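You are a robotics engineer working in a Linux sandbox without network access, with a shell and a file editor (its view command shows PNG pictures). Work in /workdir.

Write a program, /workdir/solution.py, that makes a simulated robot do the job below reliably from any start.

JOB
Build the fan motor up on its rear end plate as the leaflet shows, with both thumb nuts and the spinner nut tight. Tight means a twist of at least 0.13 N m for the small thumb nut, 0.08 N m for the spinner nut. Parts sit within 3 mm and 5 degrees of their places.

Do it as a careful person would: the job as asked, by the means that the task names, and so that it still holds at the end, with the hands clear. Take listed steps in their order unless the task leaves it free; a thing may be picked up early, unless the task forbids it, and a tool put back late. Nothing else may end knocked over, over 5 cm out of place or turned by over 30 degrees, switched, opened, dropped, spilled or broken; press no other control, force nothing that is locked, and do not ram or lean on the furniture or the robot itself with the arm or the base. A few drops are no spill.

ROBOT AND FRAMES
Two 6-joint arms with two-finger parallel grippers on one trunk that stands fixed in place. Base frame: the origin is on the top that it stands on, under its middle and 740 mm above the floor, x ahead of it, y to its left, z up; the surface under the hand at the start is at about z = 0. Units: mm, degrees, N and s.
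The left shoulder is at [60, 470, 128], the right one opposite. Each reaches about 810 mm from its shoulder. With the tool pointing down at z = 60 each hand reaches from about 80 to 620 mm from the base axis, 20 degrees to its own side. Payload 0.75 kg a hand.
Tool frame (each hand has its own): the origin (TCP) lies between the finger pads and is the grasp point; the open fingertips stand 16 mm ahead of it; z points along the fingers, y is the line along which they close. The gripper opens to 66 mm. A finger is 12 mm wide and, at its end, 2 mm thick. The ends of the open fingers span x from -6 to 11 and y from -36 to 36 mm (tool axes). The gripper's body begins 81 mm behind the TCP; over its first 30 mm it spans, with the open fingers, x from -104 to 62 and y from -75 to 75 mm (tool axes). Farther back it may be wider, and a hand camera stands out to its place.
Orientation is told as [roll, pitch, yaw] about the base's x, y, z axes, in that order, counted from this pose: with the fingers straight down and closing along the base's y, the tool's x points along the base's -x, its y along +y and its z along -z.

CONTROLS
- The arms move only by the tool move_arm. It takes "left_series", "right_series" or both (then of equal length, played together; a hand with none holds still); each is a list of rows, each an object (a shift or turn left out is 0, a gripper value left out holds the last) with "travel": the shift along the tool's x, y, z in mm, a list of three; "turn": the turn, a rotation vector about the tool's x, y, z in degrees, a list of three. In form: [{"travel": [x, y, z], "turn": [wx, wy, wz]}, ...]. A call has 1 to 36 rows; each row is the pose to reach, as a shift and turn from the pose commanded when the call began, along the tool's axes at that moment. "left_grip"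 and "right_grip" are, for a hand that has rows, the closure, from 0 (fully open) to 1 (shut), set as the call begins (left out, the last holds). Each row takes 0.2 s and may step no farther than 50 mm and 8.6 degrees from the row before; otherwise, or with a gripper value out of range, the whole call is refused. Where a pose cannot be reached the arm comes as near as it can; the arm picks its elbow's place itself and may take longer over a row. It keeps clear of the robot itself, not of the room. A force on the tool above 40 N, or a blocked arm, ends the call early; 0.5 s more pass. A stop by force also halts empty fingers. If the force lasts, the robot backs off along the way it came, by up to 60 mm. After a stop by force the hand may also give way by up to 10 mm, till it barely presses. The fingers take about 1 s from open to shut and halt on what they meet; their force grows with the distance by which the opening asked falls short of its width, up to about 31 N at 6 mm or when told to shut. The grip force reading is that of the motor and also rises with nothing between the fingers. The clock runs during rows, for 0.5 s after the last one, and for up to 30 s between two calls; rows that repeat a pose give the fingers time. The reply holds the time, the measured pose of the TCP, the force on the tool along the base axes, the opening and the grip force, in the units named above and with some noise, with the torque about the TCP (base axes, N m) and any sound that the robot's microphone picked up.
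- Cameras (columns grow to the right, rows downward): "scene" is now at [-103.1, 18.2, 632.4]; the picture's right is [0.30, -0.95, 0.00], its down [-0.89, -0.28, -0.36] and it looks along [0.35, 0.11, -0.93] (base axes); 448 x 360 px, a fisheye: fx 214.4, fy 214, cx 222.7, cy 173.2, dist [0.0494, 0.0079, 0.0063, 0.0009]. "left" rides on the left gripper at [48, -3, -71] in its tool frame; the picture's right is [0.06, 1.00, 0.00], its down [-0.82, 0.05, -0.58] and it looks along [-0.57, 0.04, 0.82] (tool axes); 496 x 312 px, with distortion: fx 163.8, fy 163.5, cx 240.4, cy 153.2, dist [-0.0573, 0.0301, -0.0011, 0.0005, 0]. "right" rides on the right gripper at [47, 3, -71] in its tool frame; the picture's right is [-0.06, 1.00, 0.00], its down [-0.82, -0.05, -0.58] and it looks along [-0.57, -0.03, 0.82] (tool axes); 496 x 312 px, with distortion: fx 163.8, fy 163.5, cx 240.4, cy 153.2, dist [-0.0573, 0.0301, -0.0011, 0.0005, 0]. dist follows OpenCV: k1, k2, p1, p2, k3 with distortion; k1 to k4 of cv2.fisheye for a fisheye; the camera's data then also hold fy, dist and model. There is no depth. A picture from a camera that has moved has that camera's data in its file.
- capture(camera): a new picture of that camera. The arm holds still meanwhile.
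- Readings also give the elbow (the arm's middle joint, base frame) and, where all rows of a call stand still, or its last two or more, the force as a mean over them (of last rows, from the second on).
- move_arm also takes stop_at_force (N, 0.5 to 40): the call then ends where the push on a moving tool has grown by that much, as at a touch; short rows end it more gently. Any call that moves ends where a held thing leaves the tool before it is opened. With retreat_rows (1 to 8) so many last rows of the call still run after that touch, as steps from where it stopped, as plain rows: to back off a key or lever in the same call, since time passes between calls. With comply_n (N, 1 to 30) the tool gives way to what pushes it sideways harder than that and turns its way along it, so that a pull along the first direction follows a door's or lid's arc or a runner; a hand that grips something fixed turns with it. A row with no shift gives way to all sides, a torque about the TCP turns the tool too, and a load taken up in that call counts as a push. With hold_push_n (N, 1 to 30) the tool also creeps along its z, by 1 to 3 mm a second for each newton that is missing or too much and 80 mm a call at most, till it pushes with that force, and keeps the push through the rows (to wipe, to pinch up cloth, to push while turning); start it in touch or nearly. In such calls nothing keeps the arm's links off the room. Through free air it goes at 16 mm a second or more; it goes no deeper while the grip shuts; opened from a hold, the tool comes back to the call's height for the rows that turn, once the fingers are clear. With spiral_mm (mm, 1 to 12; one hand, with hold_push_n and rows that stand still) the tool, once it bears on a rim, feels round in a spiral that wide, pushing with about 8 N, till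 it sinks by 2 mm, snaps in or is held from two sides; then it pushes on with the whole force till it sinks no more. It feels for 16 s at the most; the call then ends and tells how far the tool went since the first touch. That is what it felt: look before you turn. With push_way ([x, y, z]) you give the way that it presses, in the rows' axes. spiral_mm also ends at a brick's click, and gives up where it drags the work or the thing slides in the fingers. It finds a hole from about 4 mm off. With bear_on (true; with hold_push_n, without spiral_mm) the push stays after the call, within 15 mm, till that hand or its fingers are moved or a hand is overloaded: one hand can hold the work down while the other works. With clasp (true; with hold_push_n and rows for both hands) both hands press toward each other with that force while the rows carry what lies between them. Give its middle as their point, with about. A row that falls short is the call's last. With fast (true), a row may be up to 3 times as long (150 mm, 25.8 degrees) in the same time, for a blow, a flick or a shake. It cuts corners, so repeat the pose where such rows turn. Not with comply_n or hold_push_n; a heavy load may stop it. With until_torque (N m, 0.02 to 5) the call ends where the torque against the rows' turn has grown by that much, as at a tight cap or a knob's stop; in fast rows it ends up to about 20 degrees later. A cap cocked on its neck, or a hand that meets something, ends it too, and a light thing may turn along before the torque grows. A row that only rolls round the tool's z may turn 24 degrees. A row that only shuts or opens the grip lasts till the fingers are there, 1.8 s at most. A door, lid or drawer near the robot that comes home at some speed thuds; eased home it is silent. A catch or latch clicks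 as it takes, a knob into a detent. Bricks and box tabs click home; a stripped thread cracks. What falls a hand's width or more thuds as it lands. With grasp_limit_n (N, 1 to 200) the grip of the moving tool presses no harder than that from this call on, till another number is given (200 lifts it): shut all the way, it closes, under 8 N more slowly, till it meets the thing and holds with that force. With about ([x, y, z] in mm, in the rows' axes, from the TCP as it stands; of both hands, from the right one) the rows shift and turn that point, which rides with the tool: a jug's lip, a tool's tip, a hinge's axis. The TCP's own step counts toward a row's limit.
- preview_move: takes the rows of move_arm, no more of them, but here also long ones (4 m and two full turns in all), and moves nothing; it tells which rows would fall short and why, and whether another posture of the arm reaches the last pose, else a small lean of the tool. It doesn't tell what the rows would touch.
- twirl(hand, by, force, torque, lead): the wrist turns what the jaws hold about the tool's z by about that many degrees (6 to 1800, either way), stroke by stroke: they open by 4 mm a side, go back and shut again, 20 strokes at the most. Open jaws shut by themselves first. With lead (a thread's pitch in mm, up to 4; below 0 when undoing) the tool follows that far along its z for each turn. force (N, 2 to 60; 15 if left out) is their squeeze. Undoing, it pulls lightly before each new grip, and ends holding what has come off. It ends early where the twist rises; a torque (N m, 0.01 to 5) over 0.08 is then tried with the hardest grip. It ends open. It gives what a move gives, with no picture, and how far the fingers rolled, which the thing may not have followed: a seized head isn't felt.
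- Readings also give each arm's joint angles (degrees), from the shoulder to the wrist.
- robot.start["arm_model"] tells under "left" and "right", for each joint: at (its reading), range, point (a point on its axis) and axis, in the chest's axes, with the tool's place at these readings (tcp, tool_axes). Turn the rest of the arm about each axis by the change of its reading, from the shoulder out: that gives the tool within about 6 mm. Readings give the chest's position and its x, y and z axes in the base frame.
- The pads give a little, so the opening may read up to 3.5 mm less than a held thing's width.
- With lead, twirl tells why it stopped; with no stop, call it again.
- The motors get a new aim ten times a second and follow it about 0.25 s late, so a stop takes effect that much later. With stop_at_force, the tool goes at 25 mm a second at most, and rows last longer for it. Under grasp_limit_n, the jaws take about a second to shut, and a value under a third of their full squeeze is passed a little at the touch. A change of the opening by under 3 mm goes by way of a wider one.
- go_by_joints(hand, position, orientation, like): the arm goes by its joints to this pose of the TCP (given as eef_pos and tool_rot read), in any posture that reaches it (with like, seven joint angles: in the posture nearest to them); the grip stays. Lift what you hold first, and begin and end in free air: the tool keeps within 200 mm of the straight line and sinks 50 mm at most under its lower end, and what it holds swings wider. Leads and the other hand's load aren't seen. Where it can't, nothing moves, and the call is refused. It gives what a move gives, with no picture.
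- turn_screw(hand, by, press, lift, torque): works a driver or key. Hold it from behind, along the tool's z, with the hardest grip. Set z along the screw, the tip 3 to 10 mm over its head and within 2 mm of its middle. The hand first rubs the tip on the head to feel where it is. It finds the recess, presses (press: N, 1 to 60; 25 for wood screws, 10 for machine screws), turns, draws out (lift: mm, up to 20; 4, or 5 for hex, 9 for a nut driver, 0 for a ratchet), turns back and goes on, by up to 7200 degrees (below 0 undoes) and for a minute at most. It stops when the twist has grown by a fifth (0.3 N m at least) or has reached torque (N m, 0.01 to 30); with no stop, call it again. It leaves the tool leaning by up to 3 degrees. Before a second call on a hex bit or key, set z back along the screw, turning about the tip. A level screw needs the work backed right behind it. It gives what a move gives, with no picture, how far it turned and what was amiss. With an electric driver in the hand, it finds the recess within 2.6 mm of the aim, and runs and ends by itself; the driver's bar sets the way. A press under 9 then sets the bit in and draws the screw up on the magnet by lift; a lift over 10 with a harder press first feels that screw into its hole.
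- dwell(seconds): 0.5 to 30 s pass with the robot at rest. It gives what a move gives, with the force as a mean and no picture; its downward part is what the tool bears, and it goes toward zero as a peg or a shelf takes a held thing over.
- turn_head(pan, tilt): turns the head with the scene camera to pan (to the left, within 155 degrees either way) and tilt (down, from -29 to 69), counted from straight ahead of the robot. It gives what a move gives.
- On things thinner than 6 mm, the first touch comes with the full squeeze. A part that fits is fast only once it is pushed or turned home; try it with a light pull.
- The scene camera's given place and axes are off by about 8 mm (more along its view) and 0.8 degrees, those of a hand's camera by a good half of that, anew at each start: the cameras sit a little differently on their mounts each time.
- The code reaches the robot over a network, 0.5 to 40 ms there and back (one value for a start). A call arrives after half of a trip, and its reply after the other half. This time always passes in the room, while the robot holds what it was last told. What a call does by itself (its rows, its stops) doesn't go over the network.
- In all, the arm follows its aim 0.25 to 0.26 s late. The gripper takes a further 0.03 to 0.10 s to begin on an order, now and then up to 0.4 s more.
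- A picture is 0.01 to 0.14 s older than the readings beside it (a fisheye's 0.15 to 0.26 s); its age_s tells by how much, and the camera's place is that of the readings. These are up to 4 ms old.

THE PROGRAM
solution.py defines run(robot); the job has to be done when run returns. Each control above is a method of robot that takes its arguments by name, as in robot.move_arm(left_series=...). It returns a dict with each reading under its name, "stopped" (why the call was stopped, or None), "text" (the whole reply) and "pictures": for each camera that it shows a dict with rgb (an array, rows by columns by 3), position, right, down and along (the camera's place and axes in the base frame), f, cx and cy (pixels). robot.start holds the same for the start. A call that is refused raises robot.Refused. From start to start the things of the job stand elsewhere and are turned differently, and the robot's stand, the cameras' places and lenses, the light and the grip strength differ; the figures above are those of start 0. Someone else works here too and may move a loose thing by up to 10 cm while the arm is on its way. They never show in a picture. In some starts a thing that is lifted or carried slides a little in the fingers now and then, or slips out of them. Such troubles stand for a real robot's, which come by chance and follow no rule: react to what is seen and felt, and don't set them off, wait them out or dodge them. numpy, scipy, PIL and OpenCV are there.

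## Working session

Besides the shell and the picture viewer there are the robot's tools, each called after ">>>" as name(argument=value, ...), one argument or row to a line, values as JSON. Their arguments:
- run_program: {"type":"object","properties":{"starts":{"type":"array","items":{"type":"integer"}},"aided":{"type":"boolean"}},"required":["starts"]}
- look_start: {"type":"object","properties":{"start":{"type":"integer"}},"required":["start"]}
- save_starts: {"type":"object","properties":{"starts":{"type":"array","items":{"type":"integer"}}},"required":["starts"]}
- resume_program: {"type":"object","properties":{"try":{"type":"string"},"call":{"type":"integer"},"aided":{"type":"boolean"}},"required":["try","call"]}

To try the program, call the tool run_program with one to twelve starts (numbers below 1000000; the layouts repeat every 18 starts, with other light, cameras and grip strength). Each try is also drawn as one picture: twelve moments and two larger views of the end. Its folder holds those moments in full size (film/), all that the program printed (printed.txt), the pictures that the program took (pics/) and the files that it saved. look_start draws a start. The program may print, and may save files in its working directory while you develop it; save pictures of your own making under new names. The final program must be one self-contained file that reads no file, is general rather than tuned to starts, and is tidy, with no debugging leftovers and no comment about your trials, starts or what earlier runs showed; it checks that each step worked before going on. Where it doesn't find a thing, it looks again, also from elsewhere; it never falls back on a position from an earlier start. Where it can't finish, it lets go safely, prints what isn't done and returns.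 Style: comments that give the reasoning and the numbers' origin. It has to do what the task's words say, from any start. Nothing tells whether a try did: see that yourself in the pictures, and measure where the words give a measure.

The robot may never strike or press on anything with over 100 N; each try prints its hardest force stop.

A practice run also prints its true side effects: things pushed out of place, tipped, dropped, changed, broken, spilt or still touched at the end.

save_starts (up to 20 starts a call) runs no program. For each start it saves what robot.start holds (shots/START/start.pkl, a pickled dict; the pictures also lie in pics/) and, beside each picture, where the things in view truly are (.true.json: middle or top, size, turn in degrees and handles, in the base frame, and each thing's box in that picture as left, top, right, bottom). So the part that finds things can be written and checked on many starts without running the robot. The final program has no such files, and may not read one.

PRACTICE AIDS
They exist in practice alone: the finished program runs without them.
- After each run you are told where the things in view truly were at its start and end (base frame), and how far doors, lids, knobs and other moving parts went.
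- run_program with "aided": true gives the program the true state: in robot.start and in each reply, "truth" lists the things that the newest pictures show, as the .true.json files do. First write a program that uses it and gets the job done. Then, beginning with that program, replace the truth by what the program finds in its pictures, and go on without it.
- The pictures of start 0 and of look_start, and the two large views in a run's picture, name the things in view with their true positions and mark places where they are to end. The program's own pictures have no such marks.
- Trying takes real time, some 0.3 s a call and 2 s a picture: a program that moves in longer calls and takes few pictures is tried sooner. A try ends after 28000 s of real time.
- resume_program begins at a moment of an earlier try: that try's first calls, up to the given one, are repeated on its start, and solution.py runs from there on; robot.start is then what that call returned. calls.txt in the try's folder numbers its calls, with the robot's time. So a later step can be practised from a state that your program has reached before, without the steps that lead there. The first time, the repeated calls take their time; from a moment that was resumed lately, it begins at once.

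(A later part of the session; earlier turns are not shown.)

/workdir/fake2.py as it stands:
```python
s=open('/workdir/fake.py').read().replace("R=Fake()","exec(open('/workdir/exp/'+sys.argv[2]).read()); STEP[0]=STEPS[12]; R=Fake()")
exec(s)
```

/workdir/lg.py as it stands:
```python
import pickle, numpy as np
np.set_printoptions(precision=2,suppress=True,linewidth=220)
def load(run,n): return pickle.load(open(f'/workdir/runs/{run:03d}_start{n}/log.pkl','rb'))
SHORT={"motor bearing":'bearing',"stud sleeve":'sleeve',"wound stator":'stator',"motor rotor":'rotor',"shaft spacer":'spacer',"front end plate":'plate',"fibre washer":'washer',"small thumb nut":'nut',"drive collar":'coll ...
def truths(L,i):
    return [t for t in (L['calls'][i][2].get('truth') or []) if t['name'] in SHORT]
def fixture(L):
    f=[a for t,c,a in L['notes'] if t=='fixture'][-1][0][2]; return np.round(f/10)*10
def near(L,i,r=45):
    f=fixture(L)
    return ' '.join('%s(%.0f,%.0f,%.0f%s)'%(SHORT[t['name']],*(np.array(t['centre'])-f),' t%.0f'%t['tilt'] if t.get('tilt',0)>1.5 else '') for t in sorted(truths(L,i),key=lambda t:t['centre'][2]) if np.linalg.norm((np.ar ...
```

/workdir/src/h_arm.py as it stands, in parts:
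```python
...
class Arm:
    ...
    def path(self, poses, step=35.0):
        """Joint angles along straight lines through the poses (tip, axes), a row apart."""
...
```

```bash
cd /workdir; time python fake2.py 0 brake3.py | tail -12 | cut -c1-220; sed -n 1,200p fake.py | head -110; grep -E " (N|B|down|zero) " log.txt | head -30 | cut -c1-200
```

```text
0 time 1554 calls 1260 cpu 32 near: {('bearing', 'seen', 'left'): -0.9, ('thumb nut', 'resettle', 'left'): -0.9, ('thumb nut', 'stroke', 'left'): -1.0, ('thumb nut', 'N', 'left'): -0.1, ('spinner nut', 'blocker', 'right'
"""Kinematic stand-in for the robot: tests control flow and planning."""
import os,sys
exec(open('/workdir/dev.py').read())
n=int(sys.argv[1]); os.makedirs(f'/tmp/fake{n}',exist_ok=True); os.chdir(f'/tmp/fake{n}')
exec(open('/workdir/exp/log.py').read())
V,ERR,PTS=survey(n)
cache=f'/workdir/exp/fk{n}.pkl'
if not os.path.exists(cache):
    found=find(Patch(V,*TABLE),[FIXTURE]+[s.kind for s in STEPS],{},[],[])
    pickle.dump([(t.kind.name,t.position,t.axes,m) for t,m in found.items()],open(cache,'wb'))
BY={k.name:k for k in KINDS}
FOUND={Thing(BY[k],p,a):m for k,p,a,m in pickle.load(open(cache,'rb'))}
class Refused(Exception): pass
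class Fake:
    Refused=Refused
    def __init__(s):
        st=start(n); s.cmd={}; s.open={'left':66.,'right':66.}; s.t=0; s.q={}; s.worst={}; s.odd={}; s.turned=0
        for k in SIGN:
            r=st[k+'_tool_rot']; s.cmd[k]=(np.array(st[k+'_eef_pos']),tool_axes(r[2],r[1],r[0])); s.q[k]=inverse(k,*s.cmd[k])
        s.start=s.reply()
    def reply(s,stopped=None,m=0.08):
        r=dict(stopped=stopped,text='',time=s.t,pictures={k:V[0].picture for k in SIGN})
        for k in SIGN:
            p,a=forward(k,s.q[k]); r[k+'_eef_pos']=p; r[k+'_tool_rot']=Rotation.from_matrix(a@DOWN).as_euler('xyz',degrees=True)
            r[k+'_grip_width']=s.open[k]; r[k+'_grip_force']=0; r[k+'_force']=[0,0,0]; r[k+'_moment']=[0,0,m]
        return r
    def capture(s,camera): return s.reply()
    def to(s,k,p,a):
        q=inverse(k,p,a); q=q+np.array([0,.45,.45,0,0,0])*gravity(k,q)
        if abs(q[5])>175 or q[4]>128 or q[2]<12: print('LIMIT',k,q,LOG['notes'][-1][0])
        s.q[k]=np.clip(s.q[k],q-SLACK,q+SLACK)
        if k=='left' and np.prod(np.sin(np.radians(q[:2])))<-.23 or q[2]>149: s.odd[k,LOG['notes'][-1][0] if LOG['notes'] else '']=q.round()
        arm=JOB.arms[k]; p,a=arm.errors.tool(s.q[k]); tip=p+a@TIP; lift=-tip[2]
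        if arm.held and s.open[k]<arm.held.kind.width:
            h=arm.held.out_of(tip,a); st=STEP[0]; on=np.linalg.norm((h.position-JOB.bench.built[0].position)[:2])<40 and h.kind is st.kind
            floor=(JOB.bench.built[0].position[2]+st.seat+st.thread if on else min(h.kind.feet))+max(0,-h.kind.grip)
            lift=floor-h.position[2]
            if on and s.turned>30: s.q[k]=arm.joints(tip+lift*UP,a)
        if lift>0: s.q[k]=arm.joints(tip+lift*UP,a)
    def move_arm(s,**o):
        k='left' if 'left_series' in o else 'right'; rows=o[k+'_series']; arm=JOB.arms[k]; p0,a0=s.cmd[k]; last=np.zeros(6); stopped=None; m=.08
        if not 0<len(rows)<=36: raise Refused('rows %d'%len(rows))
        if k+'_grip' in o:
            w=66*(1-o[k+'_grip']); s.open[k]=w
            if not(k=='right' and STEP[0] and STEP[0].kind is SPINNER and JOB.brought): s.open[k]=max(w,TARGET[0].width-.5)
        things=[t for t in JOB.bench.things() if t is not TARGET[1]]; cloud=np.vstack([OWN_PARTS,JOB.bench.tall]+[t.cloud() for t in things])
        for r in rows:
            row=np.r_[r.get('travel',[0,0,0]),r.get('turn',[0,0,0])]; d=turn_between(turn(last[3:]),turn(row[3:]))
            if np.linalg.norm(row[:3]-last[:3])>50 or np.linalg.norm(d)>(24 if not row[:5].any() else 8.6): raise Refused('step %s %s'%(row,last))
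            last=row; s.cmd[k]=(p0+a0@row[:3],a0@turn(row[3:])); s.to(k,*s.cmd[k]); s.t+=.2
            p,a=arm.errors.tool(s.q[k]); c=clearance(p+a@TIP,a,s.open[k],cloud)
            if c<0:
                key=(STEP[0].kind.name if STEP[0] else '',[x[0] for x in LOG['notes']][-1] if LOG['notes'] else '',k); s.worst[key]=min(s.worst.get(key,9),round(float(c),1))
        s.t+=.5
        if STEP[0] and STEP[0].thread and last[5]>0 and not last[:5].any() and s.open[k]<STEP[0].kind.width:
            s.turned+=last[5]; m+=min(.2,.02*max(s.turned-2160,0))
        return s.reply(stopped,m)
STEP=[None]; TARGET=[SLEEVE,None]
def fit(t,*a,**k): return t,.6
def search(t,*a,**k): return t,.6
def colour_misfit(*a): return 1.
def blade_gap(*a): return np.random.uniform(-36,36)
Bench.missing=lambda s,v:[]
_ar=across_rail
def across_rail(views,t): return _ar(V,t)
class Calibration:
    def __init__(s,v,e): s.points=PTS
    def add_landmarks(s,t): pass
def find(patch,wanted,known,fixed,doubted): return dict(FOUND) if FIXTURE in wanted else dict(JOB.bench.loose)
_nc=Bench.note_clutter
Bench.note_clutter=lambda s,p:_nc(s,Patch(V,*TABLE)) if not len(s.clutter) else None
_pick=Handling.pick
def pick(s,t,g): TARGET[:]=t.kind,t; _pick(s,t,g); TARGET[1]=None
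Handling.pick=pick
_att=Assembly.attempt
def att(s,step):
    STEP[0]=step; R.turned=0
    if not any(t.kind is step.kind for t in s.bench.loose): print('hidden',step.kind.name); s.bench.loose[Thing(step.kind,(*s.bench.spots(Thing(step.kind,(200,200,0)),'left')[0],0))]=.6
    _att(s,step)
Assembly.attempt=att
_init=Assembly.__init__
def init(s,r):
    global JOB
    _init(s,r); JOB=s
Assembly.__init__=init
R=Fake(); t0=time.time(); run(R); print(n,'time %.0f calls %d cpu %.0f'%(R.t,len(LOG['calls']),time.time()-t0),'near:',R.worst,'odd:',R.odd)
real	0m33.079s
user	0m35.551s
sys	0m0.605s
grep: log.txt: No such file or directory
```

```bash
cd /workdir; python - <<'E'
from lg import *
import glob,os
for n in range(18):
    for run in (27,26,25,24,23):
        if os.path.exists(f'/workdir/runs/{run:03d}_start{n}/log.pkl'):
            L=load(run,n); f=[a for t,c,a in L['notes'] if t=='fixture']
            g=max(c[2].get('left_grip_force',0) for c in L['calls'])
            if f: print(n,run,f[-1][0][2].round(),g); break
E
```

```text
0 27 [310.  80.  31.] 31.9
2 27 [307.  33.  30.] 25.0
3 27 [313. 179.  30.] 33.8
5 27 [311.  80.  30.] 33.9
6 26 [307.  30.  30.] 25.7
7 26 [305.  77.  30.] 33.8
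8 23 [310.  82.  30.] 33.8
9 26 [314.  82.  30.] 34.0
10 27 [311.  80.  30.] 28.7
11 25 [270.  26.  30.] 33.8
12 27 [266.  77.  30.] 33.8
14 26 [260.  31.  31.] 33.8
15 25 [264.  26.  30.] 33.9
16 23 [264.  30.  31.] 33.7
```

>>> run_program(
  starts=[1,2,3,4,13,17],
  aided=true,
)

```text
start 1: the program ran to its end; ended at 2184 s after 1495 calls; force stops 0; side effects: none; picture: runs/028_start1/film.png
truly, at the start (base frame, mm): motor bearing middle [256.0, 190.0, 21.0], turned -78.0 degrees; motor bearing middle [246.0, 243.0, 21.0], turned -78.0 degrees; stud sleeve middle [293.0, -113.0, 8.0], turned 32.0 degrees; stud sleeve middle [303.0, 238.0, 8.0], turned -110.0 degrees; stud sleeve middle [171.0, -12.0, 8.0], turned 135.0 degrees; stud sleeve middle [403.0, 63.0, 8.0], turned -2.0 degrees; wound stator middle [233.0, 408.0, 18.0], turned 82.0 degrees; motor rotor middle [172.0, 173.0, 64.0], turned -126.0 degrees; shaft spacer middle [460.0, 46.0, 7.0], turned 66.0 degrees; front end plate middle [244.0, 116.0, 9.0], turned -172.0 degrees; fibre washer middle [449.0, 275.0, 18.0], turned -118.0 degrees; fibre washer middle [418.0, 292.0, 18.0], turned -118.0 degrees; drive collar middle [182.0, -146.0, 5.0], turned 83.0 degrees; fan impeller middle [392.0, -91.0, 11.0], turned 106.0 degrees; small thumb nut middle [236.0, 23.0, 7.0], turned 53.0 degrees; small thumb nut middle [218.0, -117.0, 7.0], turned -163.0 degrees
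truly, at the end (base frame, mm): stud sleeve middle [287.0, 103.0, 38.0], turned -140.0 degrees; stud sleeve middle [333.0, 57.0, 74.0], turned 180.0 degrees; stud sleeve middle [333.0, 57.0, 38.0], turned -2.0 degrees; wound stator middle [310.0, 80.0, 56.0], turned 90.0 degrees; shaft spacer middle [310.0, 81.0, 73.0], turned -131.0 degrees; front end plate middle [310.0, 80.0, 86.0], turned -90.0 degrees; fibre washer middle [333.0, 57.0, 88.0], turned -143.0 degrees; fan impeller middle [310.0, 81.0, 130.0], turned 51.0 degrees; small thumb nut middle [333.0, 57.0, 96.0], turned 129.0 degrees; small thumb nut middle [287.0, 103.0, 96.0], turned -120.0 degrees; spinner nut middle [310.0, 80.0, 153.0], turned 134.0 degrees; wide wedge middle [261.0, -334.0, 26.0], turned -90.0 degrees; wide wedge middle [297.0, -334.0, 26.0], turned -90.0 degrees; wide wedge middle [333.0, -334.0, 26.0], turned -90.0 degrees; wide wedge middle [261.0, -296.0, 26.0], turned -90.0 degrees; wide wedge middle [297.0, -296.0, 26.0], turned -90.0 degrees

start 2: the program ran to its end; ended at 2149 s after 1503 calls; force stops 1, the hardest at 40 N; side effects: none; picture: runs/028_start2/film.png
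truly, at the start (base frame, mm): motor bearing middle [253.0, 178.0, 21.0], turned -109.0 degrees; motor bearing middle [270.0, 229.0, 21.0], turned -109.0 degrees; stud sleeve middle [168.0, 139.0, 8.0], turned 88.0 degrees; stud sleeve middle [264.0, 60.0, 8.0], turned 42.0 degrees; stud sleeve middle [404.0, 75.0, 8.0], turned 46.0 degrees; wound stator middle [389.0, 3.0, 18.0], turned 64.0 degrees; motor rotor middle [127.0, 54.0, 64.0], turned 7.0 degrees; shaft spacer middle [325.0, 301.0, 7.0], turned -128.0 degrees; front end plate middle [224.0, 333.0, 5.0], turned 76.0 degrees; fibre washer middle [406.0, 241.0, 18.0], turned -92.0 degrees; fibre washer middle [370.0, 242.0, 18.0], turned -92.0 degrees; drive collar middle [449.0, -250.0, 5.0], turned -14.0 degrees; fan impeller middle [415.0, -138.0, 11.0], turned -92.0 degrees; small thumb nut middle [389.0, -281.0, 7.0], turned 118.0 degrees; spinner nut middle [255.0, 15.0, 12.0], turned -70.0 degrees; rotor block middle [275.0, -95.0, 13.0], turned -90.0 degrees
truly, at the end (base frame, mm): stud sleeve middle [333.0, 8.0, 74.0], turned 118.0 degrees; stud sleeve middle [333.0, 7.0, 38.0], turned -81.0 degrees; stud sleeve middle [287.0, 53.0, 38.0], turned 92.0 degrees; wound stator middle [310.0, 30.0, 56.0], turned -90.0 degrees; motor rotor middle [310.0, 31.0, 85.0], turned -103.0 degrees; front end plate middle [310.0, 30.0, 86.0], turned 90.0 degrees; fan impeller middle [310.0, 31.0, 126.0], turned 165.0 degrees; small thumb nut middle [287.0, 53.0, 96.0], turned 151.0 degrees; small thumb nut middle [333.0, 7.0, 96.0], turned -128.0 degrees; spinner nut middle [310.0, 31.0, 153.0], turned 123.0 degrees; wide wedge middle [261.0, -384.0, 26.0], turned -90.0 degrees; wide wedge middle [297.0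, -384.0, 26.0], turned -90.0 degrees; wide wedge middle [261.0, -346.0, 26.0], turned -90.0 degrees; wide wedge middle [297.0, -346.0, 26.0], turned -90.0 degrees; wide wedge middle [333.0, -384.0, 26.0], turned -90.0 degrees; wide wedge middle [333.0, -346.0, 26.0], turned -90.0 degrees

start 3: the program ran to its end; ended at 2047 s after 1430 calls; force stops 7, the hardest at 58 N; side effects: none; picture: runs/028_start3/film.png
truly, at the start (base frame, mm): motor bearing middle [279.0, 294.0, 21.0], turned -83.0 degrees; motor bearing middle [273.0, 347.0, 21.0], turned -83.0 degrees; stud sleeve middle [345.0, 324.0, 8.0], turned -4.0 degrees; stud sleeve middle [160.0, 104.0, 8.0], turned -137.0 degrees; stud sleeve middle [199.0, 96.0, 8.0], turned 70.0 degrees; wound stator middle [72.0, 290.0, 18.0], turned -102.0 degrees; motor rotor middle [232.0, 188.0, 64.0], turned 148.0 degrees; shaft spacer middle [358.0, 97.0, 7.0], turned -143.0 degrees; front end plate middle [221.0, 481.0, 5.0], turned -143.0 degrees; fan impeller middle [382.0, 9.0, 11.0], turned -92.0 degrees; small thumb nut middle [384.0, -94.0, 7.0], turned -49.0 degrees; small thumb nut middle [248.0, -23.0, 7.0], turned 155.0 degrees; spinner nut middle [176.0, -14.0, 12.0], turned 102.0 degrees; bearing rest middle [276.0, 321.0, 9.0], turned -83.0 degrees; stator leaflet middle [559.0, -390.0, 133.0], turned -90.0 degrees; parts rest middle [428.0, 302.0, 9.0], turned -79.0 degrees
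truly, at the end (base frame, mm): stud sleeve middle [333.0, 157.0, 38.0], turned 130.0 degrees; wound stator middle [310.0, 180.0, 56.0], turned -90.0 degrees; front end plate middle [310.0, 180.0, 86.0], turned -90.0 degrees; fan impeller middle [310.0, 180.0, 124.0], turned -37.0 degrees; small thumb nut middle [287.0, 203.0, 96.0], turned 29.0 degrees; spinner nut middle [310.0, 180.0, 154.0], turned 107.0 degrees; narrow wedge middle [297.0, -546.0, 26.0], turned -90.0 degrees; bearing rest middle [276.0, 320.0, 9.0], turned -83.0 degrees; wide wedge middle [261.0, -234.0, 26.0], turned -90.0 degrees; wide wedge middle [297.0, -234.0, 26.0], turned -90.0 degrees; wide wedge middle [333.0, -234.0, 26.0], turned -90.0 degrees; wide wedge middle [369.0, -234.0, 26.0], turned -90.0 degrees; wide wedge middle [261.0, -196.0, 26.0], turned -90.0 degrees; wide wedge middle [297.0, -196.0, 26.0], turned -90.0 degrees; wide wedge block middle [315.0, -215.0, 9.0], turned -90.0 degrees; parts rest middle [428.0, 302.0, 9.0], turned -79.0 degrees
Trying again, as stopped in row 6 (left hand): the held thing left the tool; the commanded pose is now the measured one.
Trying again, as the bearing has slipped out of the fingers.
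Trying again, as a sleeve was not where it had been.
Trying again, as stopped in row 9 (left hand): the held thing left the tool; the commanded pose is now the measured one.
Trying again, as the front end plate has slipped out of the fingers.
Trying again, as the thumb nut has slipped out of the fingers.

start 4: the program ran to its end; ended at 2128 s after 1453 calls; force stops 0; side effects: none; picture: runs/028_start4/film.png
truly, at the start (base frame, mm): motor bearing middle [269.0, 239.0, 21.0], turned -103.0 degrees; motor bearing middle [281.0, 292.0, 21.0], turned -103.0 degrees; stud sleeve middle [326.0, 187.0, 8.0], turned 74.0 degrees; stud sleeve middle [90.0, 133.0, 8.0], turned 140.0 degrees; stud sleeve middle [272.0, 167.0, 8.0], turned 2.0 degrees; wound stator middle [215.0, 112.0, 18.0], turned 167.0 degrees; motor rotor middle [102.0, 52.0, 64.0], turned -39.0 degrees; shaft spacer middle [212.0, 253.0, 7.0], turned 17.0 degrees; front end plate middle [420.0, 116.0, 10.0], turned -83.0 degrees; fibre washer middle [433.0, 253.0, 18.0], turned -92.0 degrees; fibre washer middle [397.0, 254.0, 18.0], turned -92.0 degrees; drive collar middle [142.0, 122.0, 5.0], turned -132.0 degrees; fan impeller middle [404.0, -61.0, 11.0], turned 105.0 degrees; small thumb nut middle [299.0, -170.0, 7.0], turned -2.0 degrees; small thumb nut middle [262.0, -165.0, 7.0], turned -44.0 degrees; spinner nut middle [206.0, 45.0, 12.0], turned -7.0 degrees
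truly, at the end (base frame, mm): stud sleeve middle [287.0, 103.0, 38.0], turned 104.0 degrees; stud sleeve middle [333.0, 57.0, 74.0], turned -175.0 degrees; stud sleeve middle [333.0, 57.0, 38.0], turned 77.0 degrees; wound stator middle [310.0, 80.0, 56.0], turned 90.0 degrees; shaft spacer middle [310.0, 80.0, 73.0], turned 103.0 degrees; front end plate middle [310.0, 80.0, 86.0], turned 90.0 degrees; fibre washer middle [333.0, 57.0, 88.0], turned -142.0 degrees; fan impeller middle [310.0, 80.0, 130.0], turned 103.0 degrees; small thumb nut middle [287.0, 103.0, 96.0], turned 123.0 degrees; small thumb nut middle [333.0, 57.0, 96.0], turned 50.0 degrees; spinner nut middle [310.0, 80.0, 153.0], turned -175.0 degrees; wide wedge middle [261.0, -334.0, 26.0], turned -90.0 degrees; wide wedge middle [297.0, -334.0, 26.0], turned -90.0 degrees; wide wedge middle [333.0, -334.0, 26.0], turned -90.0 degrees; wide wedge middle [261.0, -296.0, 26.0], turned -90.0 degrees; wide wedge middle [297.0, -296.0, 26.0], turned -90.0 degrees
Trying again, as a front end plate was not where it had been.

start 13: the program ran to its end; ended at 2099 s after 1445 calls; force stops 1, the hardest at 40 N; side effects: none; picture: runs/028_start13/film.png
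truly, at the start (base frame, mm): motor bearing middle [276.0, 199.0, 21.0], turned -67.0 degrees; motor bearing middle [255.0, 249.0, 21.0], turned -67.0 degrees; stud sleeve middle [211.0, 6.0, 8.0], turned -15.0 degrees; stud sleeve middle [377.0, 52.0, 8.0], turned 34.0 degrees; wound stator middle [108.0, 101.0, 18.0], turned -44.0 degrees; motor rotor middle [151.0, -335.0, 64.0], turned -1.0 degrees; front end plate middle [361.0, 333.0, 5.0], turned 178.0 degrees; fibre washer middle [381.0, 222.0, 18.0], turned -94.0 degrees; fibre washer middle [345.0, 224.0, 18.0], turned -94.0 degrees; drive collar middle [329.0, -24.0, 5.0], turned -171.0 degrees; fan impeller middle [335.0, -125.0, 11.0], turned -84.0 degrees; small thumb nut middle [229.0, -168.0, 7.0], turned -162.0 degrees; spinner nut middle [346.0, -277.0, 12.0], turned 178.0 degrees; parts rest middle [360.0, 173.0, 9.0], turned -94.0 degrees; bearing rest middle [266.0, 224.0, 9.0], turned -67.0 degrees; rotor block middle [225.0, -95.0, 13.0], turned -90.0 degrees
truly, at the end (base frame, mm): stud sleeve middle [283.0, 7.0, 38.0], turned -134.0 degrees; stud sleeve middle [283.0, 7.0, 74.0], turned 180.0 degrees; wound stator middle [260.0, 30.0, 56.0], turned -90.0 degrees; front end plate middle [260.0, 30.0, 86.0], turned -90.0 degrees; fibre washer middle [283.0, 7.0, 88.0], turned -141.0 degrees; fan impeller middle [260.0, 31.0, 130.0], turned -157.0 degrees; small thumb nut middle [283.0, 7.0, 96.0], turned -126.0 degrees; spinner nut middle [260.0, 31.0, 153.0], turned 113.0 degrees; wide wedge middle [247.0, -384.0, 26.0], turned -90.0 degrees; wide wedge middle [211.0, -384.0, 26.0], turned -90.0 degrees; wide wedge middle [283.0, -384.0, 26.0], turned -90.0 degrees; wide wedge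 middle [247.0, -346.0, 26.0], turned -90.0 degrees; wide wedge middle [319.0, -384.0, 26.0], turned -90.0 degrees; wide wedge middle [211.0, -346.0, 26.0], turned -90.0 degrees; wide wedge middle [283.0, -346.0, 26.0], turned -90.0 degrees; wide wedge middle [319.0, -346.0, 26.0], turned -90.0 degrees
Trying again, as a stator was not where it had been.

start 17: the program ran to its end; ended at 2067 s after 1428 calls; force stops 0; side effects: none; picture: runs/028_start17/film.png
truly, at the start (base frame, mm): motor bearing middle [225.0, 133.0, 21.0], turned -69.0 degrees; motor bearing middle [205.0, 183.0, 21.0], turned -69.0 degrees; stud sleeve middle [148.0, 172.0, 8.0], turned -28.0 degrees; stud sleeve middle [440.0, 87.0, 8.0], turned 171.0 degrees; stud sleeve middle [291.0, 9.0, 8.0], turned 9.0 degrees; stud sleeve middle [256.0, 295.0, 8.0], turned -125.0 degrees; wound stator middle [178.0, 327.0, 18.0], turned -128.0 degrees; motor rotor middle [297.0, 215.0, 64.0], turned -175.0 degrees; shaft spacer middle [254.0, 363.0, 7.0], turned 112.0 degrees; front end plate middle [394.0, 294.0, 24.0], turned 21.0 degrees; drive collar middle [145.0, 107.0, 5.0], turned -7.0 degrees; fan impeller middle [389.0, -126.0, 11.0], turned -78.0 degrees; small thumb nut middle [255.0, 9.0, 7.0], turned 172.0 degrees; spinner nut middle [140.0, -111.0, 12.0], turned 105.0 degrees; narrow wedge middle [297.0, -646.0, 26.0], turned -90.0 degrees; stator leaflet middle [559.0, -490.0, 133.0], turned -90.0 degrees
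truly, at the end (base frame, mm): stud sleeve middle [333.0, 57.0, 38.0], turned 55.0 degrees; stud sleeve middle [333.0, 57.0, 74.0], turned -65.0 degrees; wound stator middle [310.0, 80.0, 56.0], turned -90.0 degrees; motor rotor middle [310.0, 80.0, 85.0], turned 159.0 degrees; shaft spacer middle [310.0, 80.0, 73.0], turned 140.0 degrees; front end plate middle [310.0, 80.0, 86.0], turned 90.0 degrees; fibre washer middle [333.0, 57.0, 88.0], turned -141.0 degrees; fan impeller middle [310.0, 80.0, 130.0], turned -92.0 degrees; small thumb nut middle [333.0, 57.0, 96.0], turned -128.0 degrees; spinner nut middle [310.0, 80.0, 153.0], turned -113.0 degrees; wide wedge middle [261.0, -334.0, 26.0], turned -90.0 degrees; wide wedge middle [297.0, -334.0, 26.0], turned -90.0 degrees; wide wedge middle [333.0, -334.0, 26.0], turned -90.0 degrees; wide wedge middle [261.0, -296.0, 26.0], turned -90.0 degrees; wide wedge middle [297.0, -296.0, 26.0], turned -90.0 degrees; wide wedge middle [369.0, -334.0, 26.0], turned -90.0 degrees
```

```bash
cd /workdir; cat > t33.py <<'E'
from lg import *
import sys
run=int(sys.argv[1]); what=sys.argv[2]
for n in map(int,sys.argv[3:]):
    L=load(run,n); print('start',n, 'down',[round(a[0]) for t,c,a in L['notes'] if t=='down' and not isinstance(a[0],tuple)] if what=='B' else '')
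    for t,c,a in L['notes']:
        if t!=what: continue
        if t=='B':
            ms=a[3] if isinstance(a[3],str) else '%.2f'%np.mean(a[3])
            print(' ',c,tuple(a[0]),'%.0f>%.0f'%(a[1],a[2]),ms,'L',np.round(a[4]).astype(int),'R',np.round(a[5]).astype(int),np.round(a[6]).astype(int),'z%.0f o%.0f'%(a[7][2],a[8]),'t',a[9],'y',a[10])
        if t=='N':
            print(' ',tuple(a[0]),'%.0f>%.0f r%.0f m%.2f %.2f'%tuple(a[1:6]),'F%.0f'%np.hypot(*a[6][:2]),'g%.0f'%a[7],a[8],'x%.0f'%a[10][0],'STOP' if a[11] else '')
E
python t33.py 28 B 1 2 3 4 13 17
```

```text
start 1 down [1928, 1730, 1632, 1478, 1286, 1124, 936, 736, 550, 422]
  1319 (0, 0, 0, 0, 60) 422>370 0.08 L 0 R 0 [0 0 0] z-1 o23 t [0, 1] y 167.0
  1327 (0, 12, 0, 0, 60) 370>312 0.10 L [ 1 -1 11] R 0 [0 0 0] z-1 o23 t [0, 1] y 167.0
  1335 (0, 24, 0, 0, 60) 312>252 0.09 L [-5  5 21] R 0 [0 0 0] z0 o23 t [2, 1] y 167.0
  1344 (0, 34, 0, 0, 60) 252>198 0.04 L [-6 10 32] R 0 [0 0 0] z10 o20 t [2, 1] y 168.0
  1354 (0, 34, 0, 0, -30) 198>224 -0.17 L [-2  4 29] R 0 [0 0 0] z0 o23 t [2, 1] y 170.0
  1363 (0, 0, 10, 0, 60) 224>172 0.07 L 0 R [-5 -6  0] [ 1  4 -2] z1 o23 t [0, 3] y 172.0
  1372 (0, 0, 17, 0, 60) 172>128 0.09 L 0 R [-4 -9 -1] [ 8  8 -4] z0 o23 t [2, 4] y -179.0
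  1381 (0, 0, 24, 0, 60) 128>90 0.11 L 0 R [ -2 -11  -1] [15  9 -4] z-0 o23 t [1, 4] y -166.0
  1392 (0, 0, 32, 0, 60) 90>68 0.10 L 0 R [ -1 -11  -1] [24 13 -3] z0 o23 t [1, 3] y -141.0
  1404 (10, 15, 24, 0, 60) 68>16 0.11 L [ 3 -5 13] R [-2 -7  1] [13 13  0] z0 o23 t [2, 2] y -124.0
  1416 (10, 15, 24, 0, -30) 16>44 -0.09 L [ 3 -6 12] R [-4 -7  0] [ 7 16  3] z1 o23 t [2, 2] y -109.0
  1428 (10, 0, 0, 0, 60) 44>18 0.15 L [ 5 -7  3] R 0 [0 0 0] z9 o20 t [3, 3] y -136.0
  1437 (17, 0, 0, 0, 60) 18>12 0.17 L [  5 -10   3] R 0 [0 0 0] z9 o20 t [3, 3] y 174.0
  1446 (24, 0, 0, 0, 60) 12>10 0.16 L [  7 -14   2] R 0 [0 0 0] z9 o20 t [3, 3] y 120.0
  1455 (24, 18, 0, 0, 60) 10>10 0.08 L [-1 -3 15] R 0 [0 0 0] z10 o20 t [1, 2] y 65.0
  1464 (24, 18, 0, 0, -30) 10>8 -0.09 L [ 6 -5  2] R 0 [0 0 0] z9 o0 t [1, 2] y 50.0
  1473 (0, 0, 14, 10, 60) 8>8 0.17 L 0 R [-3 -6  2] [ 4  9 -5] z10 o0 t [3, 2] y 39.0
  1484 (0, 0, 14, 20, 60) 8>8 0.09 L 0 R [ -3 -13   7] [15  4 -7] z9 o0 t [1, 3] y 56.0
start 2 down [1818, 1596, 1404, 1302, 1224, 1096, 960, 882, 830, 666]
  1329 (0, 0, 0, 0, 60) 666>656 0.07 L 0 R 0 [0 0 0] z-1 o23 t [0, 1] y 116.0
  1337 (0, 12, 0, 0, 60) 656>600 0.09 L [ 2 -5 10] R 0 [0 0 0] z-0 o23 t [1, 1] y 116.0
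  1345 (0, 24, 0, 0, 60) 600>540 0.09 L [ 1 -2 16] R 0 [0 0 0] z-0 o23 t [0, 1] y 116.0
  1353 (0, 34, 0, 0, 60) 540>492 0.39 L [-2  2 24] R 0 [0 0 0] z-1 o23 t [1, 2] y 113.0
  1362 (0, 34, 0, 0, -30) 492>520 -0.10 L [-2  3 21] R 0 [0 0 0] z1 o23 t [1, 1] y 120.0
  1371 (10, 0, 0, 0, 60) 520>476 0.06 L [  7 -14   2] R 0 [0 0 0] z1 o23 t [2, 2] y 115.0
  1381 (17, 0, 0, 0, 60) 476>424 0.12 L [ 13 -23   2] R 0 [0 0 0] z0 o23 t [2, 3] y 115.0
  1388 (24, 0, 0, 0, 60) 424>404 stopped in row 2 (left hand): the force  L [ 18 -31   1] R 0 [0 0 0] z1 o23 t [2, 3] y 116.0
  1397 (24, 18, 0, 0, 60) 404>348 0.20 L [ 16 -27  12] R 0 [0 0 0] z-1 o23 t [3, 3] y 116.0
  1406 (24, 18, 0, 0, -30) 348>372 -0.09 L [ 15 -27  12] R 0 [0 0 0] z-0 o23 t [3, 3] y 118.0
  1415 (0, 0, 10, 0, 60) 372>316 0.07 L 0 R [ 0 -3 -2] [-1  3 -7] z0 o23 t [0, 2] y 120.0
  1424 (0, 0, 17, 0, 60) 316>290 0.08 L 0 R [-1 -7  0] [ 3  3 -1] z-0 o23 t [1, 2] y 123.0
  1433 (0, 0, 24, 0, 60) 290>246 0.07 L 0 R [ -1 -10  -1] [ 5  5 -2] z-0 o23 t [1, 3] y 132.0
  1444 (0, 0, 32, 0, 60) 246>204 0.09 L 0 R [  0 -10  -2] [ 7  8 -3] z-1 o23 t [1, 4] y 141.0
  1456 (10, 15, 24, 0, 60) 204>146 0.10 L [ 4 -9 11] R [-2 -9 -1] [ 5  6 -2] z-1 o23 t [3, 5] y 147.0
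  1470 (10, 15, 24, 0, -30) 146>174 -0.09 L [ 4 -7 10] R [-1 -8  0] [ 8  4 -2] z-1 o23 t [2, 4] y 156.0
  1482 (0, 0, 14, 10, 60) 174>116 0.06 L 0 R [-1 -5  1] [ 5  3 -6] z10 o21 t [1, 2] y 163.0
  1492 (0, 0, 14, 20, 60) 116>76 0.08 L 0 R [-1 -4  2] [ -1   7 -15] z11 o20 t [1, 2] y 165.0
start 3 down [2004, 1798, 1660, 1448, 1282, 1140, 1078, 910, 748, 698]
  1270 (0, 0, 0, 0, 60) 698>640 0.05 L 0 R 0 [0 0 0] z0 o23 t [0, 1] y -73.0
  1278 (0, 12, 0, 0, 60) 640>580 0.07 L [ 0  0 13] R 0 [0 0 0] z0 o23 t [1, 1] y -74.0
  1286 (0, 24, 0, 0, 60) 580>520 0.15 L [-5  4 21] R 0 [0 0 0] z-0 o23 t [1, 0] y -77.0
  1295 (0, 34, 0, 0, 60) 520>468 0.24 L [-4  4 33] R 0 [0 0 0] z2 o23 t [2, 1] y -83.0
  1305 (0, 34, 0, 0, -30) 468>496 -0.11 L [-5  5 33] R 0 [0 0 0] z-0 o23 t [2, 0] y -72.0
  1315 (10, 0, 0, 0, 60) 496>446 0.05 L [ 10 -10  -1] R 0 [0 0 0] z0 o23 t [2, 2] y -72.0
  1323 (17, 0, 0, 0, 60) 446>390 0.11 L [ 15 -19  -4] R 0 [0 0 0] z2 o23 t [3, 3] y -72.0
  1332 (24, 0, 0, 0, 60) 390>332 0.07 L [ 20 -26  -4] R 0 [0 0 0] z1 o23 t [3, 3] y -71.0
  1343 (24, 18, 0, 0, 60) 332>274 0.07 L [ 14 -16  12] R 0 [0 0 0] z0 o23 t [3, 3] y -72.0
  1352 (24, 18, 0, 0, -30) 274>302 -0.10 L [ 14 -17  13] R 0 [0 0 0] z1 o23 t [3, 3] y -72.0
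  1362 (0, 0, 10, 0, 60) 302>246 0.07 L 0 R [ -7 -15   1] [ 1  6 -2] z1 o23 t [2, 2] y -70.0
  1368 (0, 0, 17, 0, 60) 246>246 stopped in row 5 (right hand): the force L 0 R 0 [11  2 -2] z-0 o22 t [2, 2] y -69.0
  1373 (0, 0, 24, 0, 60) 246>246 stopped in row 4 (right hand): the force L 0 R 0 [ 5  5 -8] z-0 o23 t [1, 3] y -57.0
  1382 (0, 0, 32, 0, 60) 246>246 stopped in row 4 (right hand): the force L 0 R 0 [ 6  8 -3] z-0 o23 t [1, 2] y -45.0
  1390 (10, 15, 24, 0, 60) 246>254 stopped in row 3 (right hand): the force L 0 R 0 [ 0  0 -1] z9 o20 t [2, 5] y -40.0
  1402 (10, 15, 24, 0, -30) 254>254 stopped in row 3 (right hand): the force L 0 R 0 [ 0  0 -1] z1 o23 t [2, 4] y -39.0
  1410 (0, 0, 14, 10, 60) 254>256 stopped in row 4 (right hand): the force L 0 R 0 [ 0  0 -1] z9 o20 t [2, 4] y -39.0
  1419 (0, 0, 14, 20, 60) 256>256 stopped in row 4 (right hand): the force L 0 R 0 [-1  1  0] z0 o23 t [2, 4] y -38.0
start 4 down [1836, 1688, 1426, 1170, 958, 676, 468, 216, 40, 24]
  1272 (0, 0, 0, 0, 60) 24>24 0.06 L 0 R 0 [0 0 0] z-2 o23 t [0, 0] y -178.0
  1280 (0, 12, 0, 0, 60) 24>20 0.11 L [ 1 -2 12] R 0 [0 0 0] z-2 o23 t [0, 1] y -178.0
  1288 (0, 24, 0, 0, 60) 20>-0 0.24 L [-3  4 21] R 0 [0 0 0] z-2 o23 t [1, 2] y 179.0
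  1297 (0, 34, 0, 0, 60) -0>-0 0.35 L [-3  4 28] R 0 [0 0 0] z0 o21 t [2, 2] y -179.0
  1306 (0, 34, 0, 0, -30) -0>2 -0.24 L [-2  5 26] R 0 [0 0 0] z1 o23 t [1, 2] y -163.0
  1315 (0, 0, 10, 0, 60) 2>2 0.07 L 0 R [-4 -6 -1] [ 4  3 -2] z-0 o23 t [0, 2] y -157.0
  1324 (0, 0, 17, 0, 60) 2>2 0.10 L 0 R [-3 -9  0] [ 8  5 -1] z-1 o23 t [1, 1] y -148.0
  1333 (0, 0, 24, 0, 60) 2>2 0.09 L 0 R [-2 -9  0] [11  9 -1] z-1 o23 t [1, 1] y -134.0
  1344 (0, 0, 32, 0, 60) 2>2 0.07 L 0 R [-2 -9 -1] [12 14  0] z-0 o23 t [1, 2] y -116.0
  1356 (10, 15, 24, 0, 60) 2>2 0.07 L [ 4 -6 12] R [-3 -7  0] [ 5 13  3] z0 o23 t [2, 2] y -104.0
  1371 (10, 15, 24, 0, -30) 2>2 -0.07 L [ 4 -7 12] R [-4 -6  0] [ 1 15  4] z1 o23 t [2, 2] y -93.0
  1383 (10, 0, 0, 0, 60) 2>2 0.07 L [  6 -10   2] R 0 [0 0 0] z1 o23 t [2, 3] y -151.0
  1392 (17, 0, 0, 0, 60) 2>2 0.10 L [ 11 -20   1] R 0 [0 0 0] z-1 o23 t [3, 2] y 150.0
  1401 (24, 0, 0, 0, 60) 2>-2 0.33 L [ 17 -29  -1] R 0 [0 0 0] z-0 o23 t [3, 3] y 115.0
  1414 (24, 18, 0, 0, 60) -2>-2 0.33 L [ 14 -21  10] R 0 [0 0 0] z-1 o23 t [3, 3] y 84.0
  1423 (24, 18, 0, 0, -30) -2>-0 -0.09 L [ 15 -23  10] R 0 [0 0 0] z1 o23 t [3, 4] y 102.0
  1433 (0, 0, 14, 10, 60) -0>-0 0.06 L 0 R [-5 -6  2] [ 3  8 -4] z-0 o23 t [0, 2] y 109.0
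  1442 (0, 0, 14, 20, 60) -0>0 0.06 L 0 R [-4 -6  3] [  5   7 -12] z-0 o23 t [0, 3] y 113.0
start 13 down [1864, 1664, 1450, 1214, 1012, 788, 552, 270, 26]
  1265 (0, 0, 0, 0, 60) 26>24 0.08 L 0 R 0 [0 0 0] z-0 o23 t [0, 1] y -83.0
  1273 (0, 12, 0, 0, 60) 24>20 0.08 L [ 0 -1 12] R 0 [0 0 0] z-0 o23 t [1, 2] y -83.0
  1281 (0, 24, 0, 0, 60) 20>12 0.11 L [-3  3 19] R 0 [0 0 0] z-1 o23 t [1, 1] y -83.0
  1291 (0, 34, 0, 0, 60) 12>8 0.08 L [-1  4 29] R 0 [0 0 0] z0 o23 t [1, 2] y -83.0
  1299 (0, 34, 0, 0, -30) 8>18 -0.32 L [-2  6 28] R 0 [0 0 0] z-2 o24 t [1, 2] y -67.0
  1308 (10, 0, 0, 0, 60) 18>16 0.08 L [  5 -13   2] R 0 [0 0 0] z0 o23 t [2, 3] y -89.0
  1318 (17, 0, 0, 0, 60) 16>-2 0.25 L [ 11 -24   1] R 0 [0 0 0] z-1 o23 t [3, 4] y -92.0
  1327 (24, 0, 0, 0, 60) -2>-2 stopped in row 2 (left hand): the force  L [ 13 -29   1] R 0 [0 0 0] z8 o19 t [3, 4] y -109.0
  1336 (24, 18, 0, 0, 60) -2>-0 0.42 L [ 10 -22  13] R 0 [0 0 0] z8 o20 t [3, 5] y -155.0
  1345 (24, 18, 0, 0, -30) -0>0 0.06 L [ 14 -30  13] R 0 [0 0 0] z8 o20 t [3, 4] y -127.0
  1354 (0, 0, 10, 0, 60) 0>2 0.12 L 0 R [ 6  0 -2] [ 6  1 -6] z8 o20 t [2, 2] y -127.0
  1364 (0, 0, 17, 0, 60) 2>2 0.11 L 0 R [ 5  0 -1] [ 2  5 -2] z8 o21 t [1, 4] y -131.0
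  1377 (0, 0, 24, 0, 60) 2>2 0.10 L 0 R [ 4  0 -2] [-4 10 -4] z1 o23 t [0, 3] y -129.0
  1388 (0, 0, 32, 0, 60) 2>2 0.08 L 0 R [ 6 -4 -2] [ 3  8 -4] z0 o23 t [1, 3] y -127.0
  1400 (10, 15, 24, 0, 60) 2>0 0.09 L [ 3 -8 12] R [ 5 -1 -2] [ 2  7 -2] z0 o23 t [2, 5] y -128.0
  1413 (10, 15, 24, 0, -30) 0>0 -0.08 L [ 3 -6 12] R [ 6 -1 -2] [ 6  6 -2] z0 o23 t [2, 2] y -124.0
  1425 (0, 0, 14, 10, 60) 0>2 0.07 L 0 R [ 2 -1  3] [ 3  6 -4] z1 o23 t [0, 2] y -122.0
  1434 (0, 0, 14, 20, 60) 2>2 0.07 L 0 R [1 1 2] [ -4   9 -13] z0 o23 t [0, 1] y -157.0
start 17 down [1976, 1726, 1456, 1312, 1238, 1016, 784, 578, 336, 152]
  1243 (0, 0, 0, 0, 60) 152>100 0.08 L 0 R 0 [0 0 0] z-0 o23 t [1, 3] y 17.0
  1251 (0, 12, 0, 0, 60) 100>40 0.07 L [ 0 -2 12] R 0 [0 0 0] z-0 o23 t [1, 3] y 17.0
  1259 (0, 24, 0, 0, 60) 40>10 0.14 L [-4  3 21] R 0 [0 0 0] z-1 o23 t [1, 2] y 12.0
  1270 (0, 34, 0, 0, 60) 10>10 0.35 L [-4  3 28] R 0 [0 0 0] z-1 o23 t [1, 2] y -23.0
  1279 (0, 34, 0, 0, -30) 10>10 -0.19 L [-2  5 30] R 0 [0 0 0] z8 o22 t [3, nan] y nan
  1290 (0, 0, 10, 0, 60) 10>10 0.09 L 0 R [ 4  4 -1] [-4  7 -5] z-1 o23 t [1, 1] y -19.0
  1299 (0, 0, 17, 0, 60) 10>10 0.07 L 0 R [-2 -7 -1] [ 3  3 -2] z-1 o23 t [1, 2] y -14.0
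  1308 (0, 0, 24, 0, 60) 10>10 0.09 L 0 R [-1 -8 -1] [ 3  6 -3] z-1 o23 t [1, 3] y -8.0
  1319 (0, 0, 32, 0, 60) 10>12 0.08 L 0 R [ -1 -11  -2] [ 6  7 -4] z-0 o23 t [2, 4] y -5.0
  1332 (10, 15, 24, 0, 60) 12>-2 0.10 L [ 4 -6 13] R [-1 -8 -2] [ 6  4 -3] z-0 o23 t [2, 5] y -2.0
  1347 (10, 15, 24, 0, -30) -2>-2 -0.12 L [ 4 -7 11] R [ -2 -10  -1] [ 7  3 -3] z-1 o23 t [2, 5] y 1.0
  1359 (10, 0, 0, 0, 60) -2>-2 0.09 L [  8 -13   2] R 0 [0 0 0] z1 o23 t [2, 4] y -12.0
  1368 (17, 0, 0, 0, 60) -2>-6 0.21 L [ 10 -15   2] R 0 [0 0 0] z8 o20 t [3, 5] y -20.0
  1377 (24, 0, 0, 0, 60) -6>-8 0.39 L [ 14 -24   1] R 0 [0 0 0] z9 o20 t [3, 5] y -64.0
  1386 (24, 18, 0, 0, 60) -8>-14 0.21 L [  5 -12  13] R 0 [0 0 0] z9 o21 t [3, 4] y -108.0
  1398 (24, 18, 0, 0, -30) -14>-14 -0.06 L [ 13 -22  12] R 0 [0 0 0] z-0 o23 t [3, 4] y -100.0
  1407 (0, 0, 14, 10, 60) -14>-14 0.07 L 0 R [ 2 -5  2] [12  0 -6] z8 o21 t [2, 1] y -93.0
  1417 (0, 0, 14, 20, 60) -14>-14 0.07 L 0 R [0 0 2] [ -6  10 -13] z9 o21 t [1, 1] y -91.0
```

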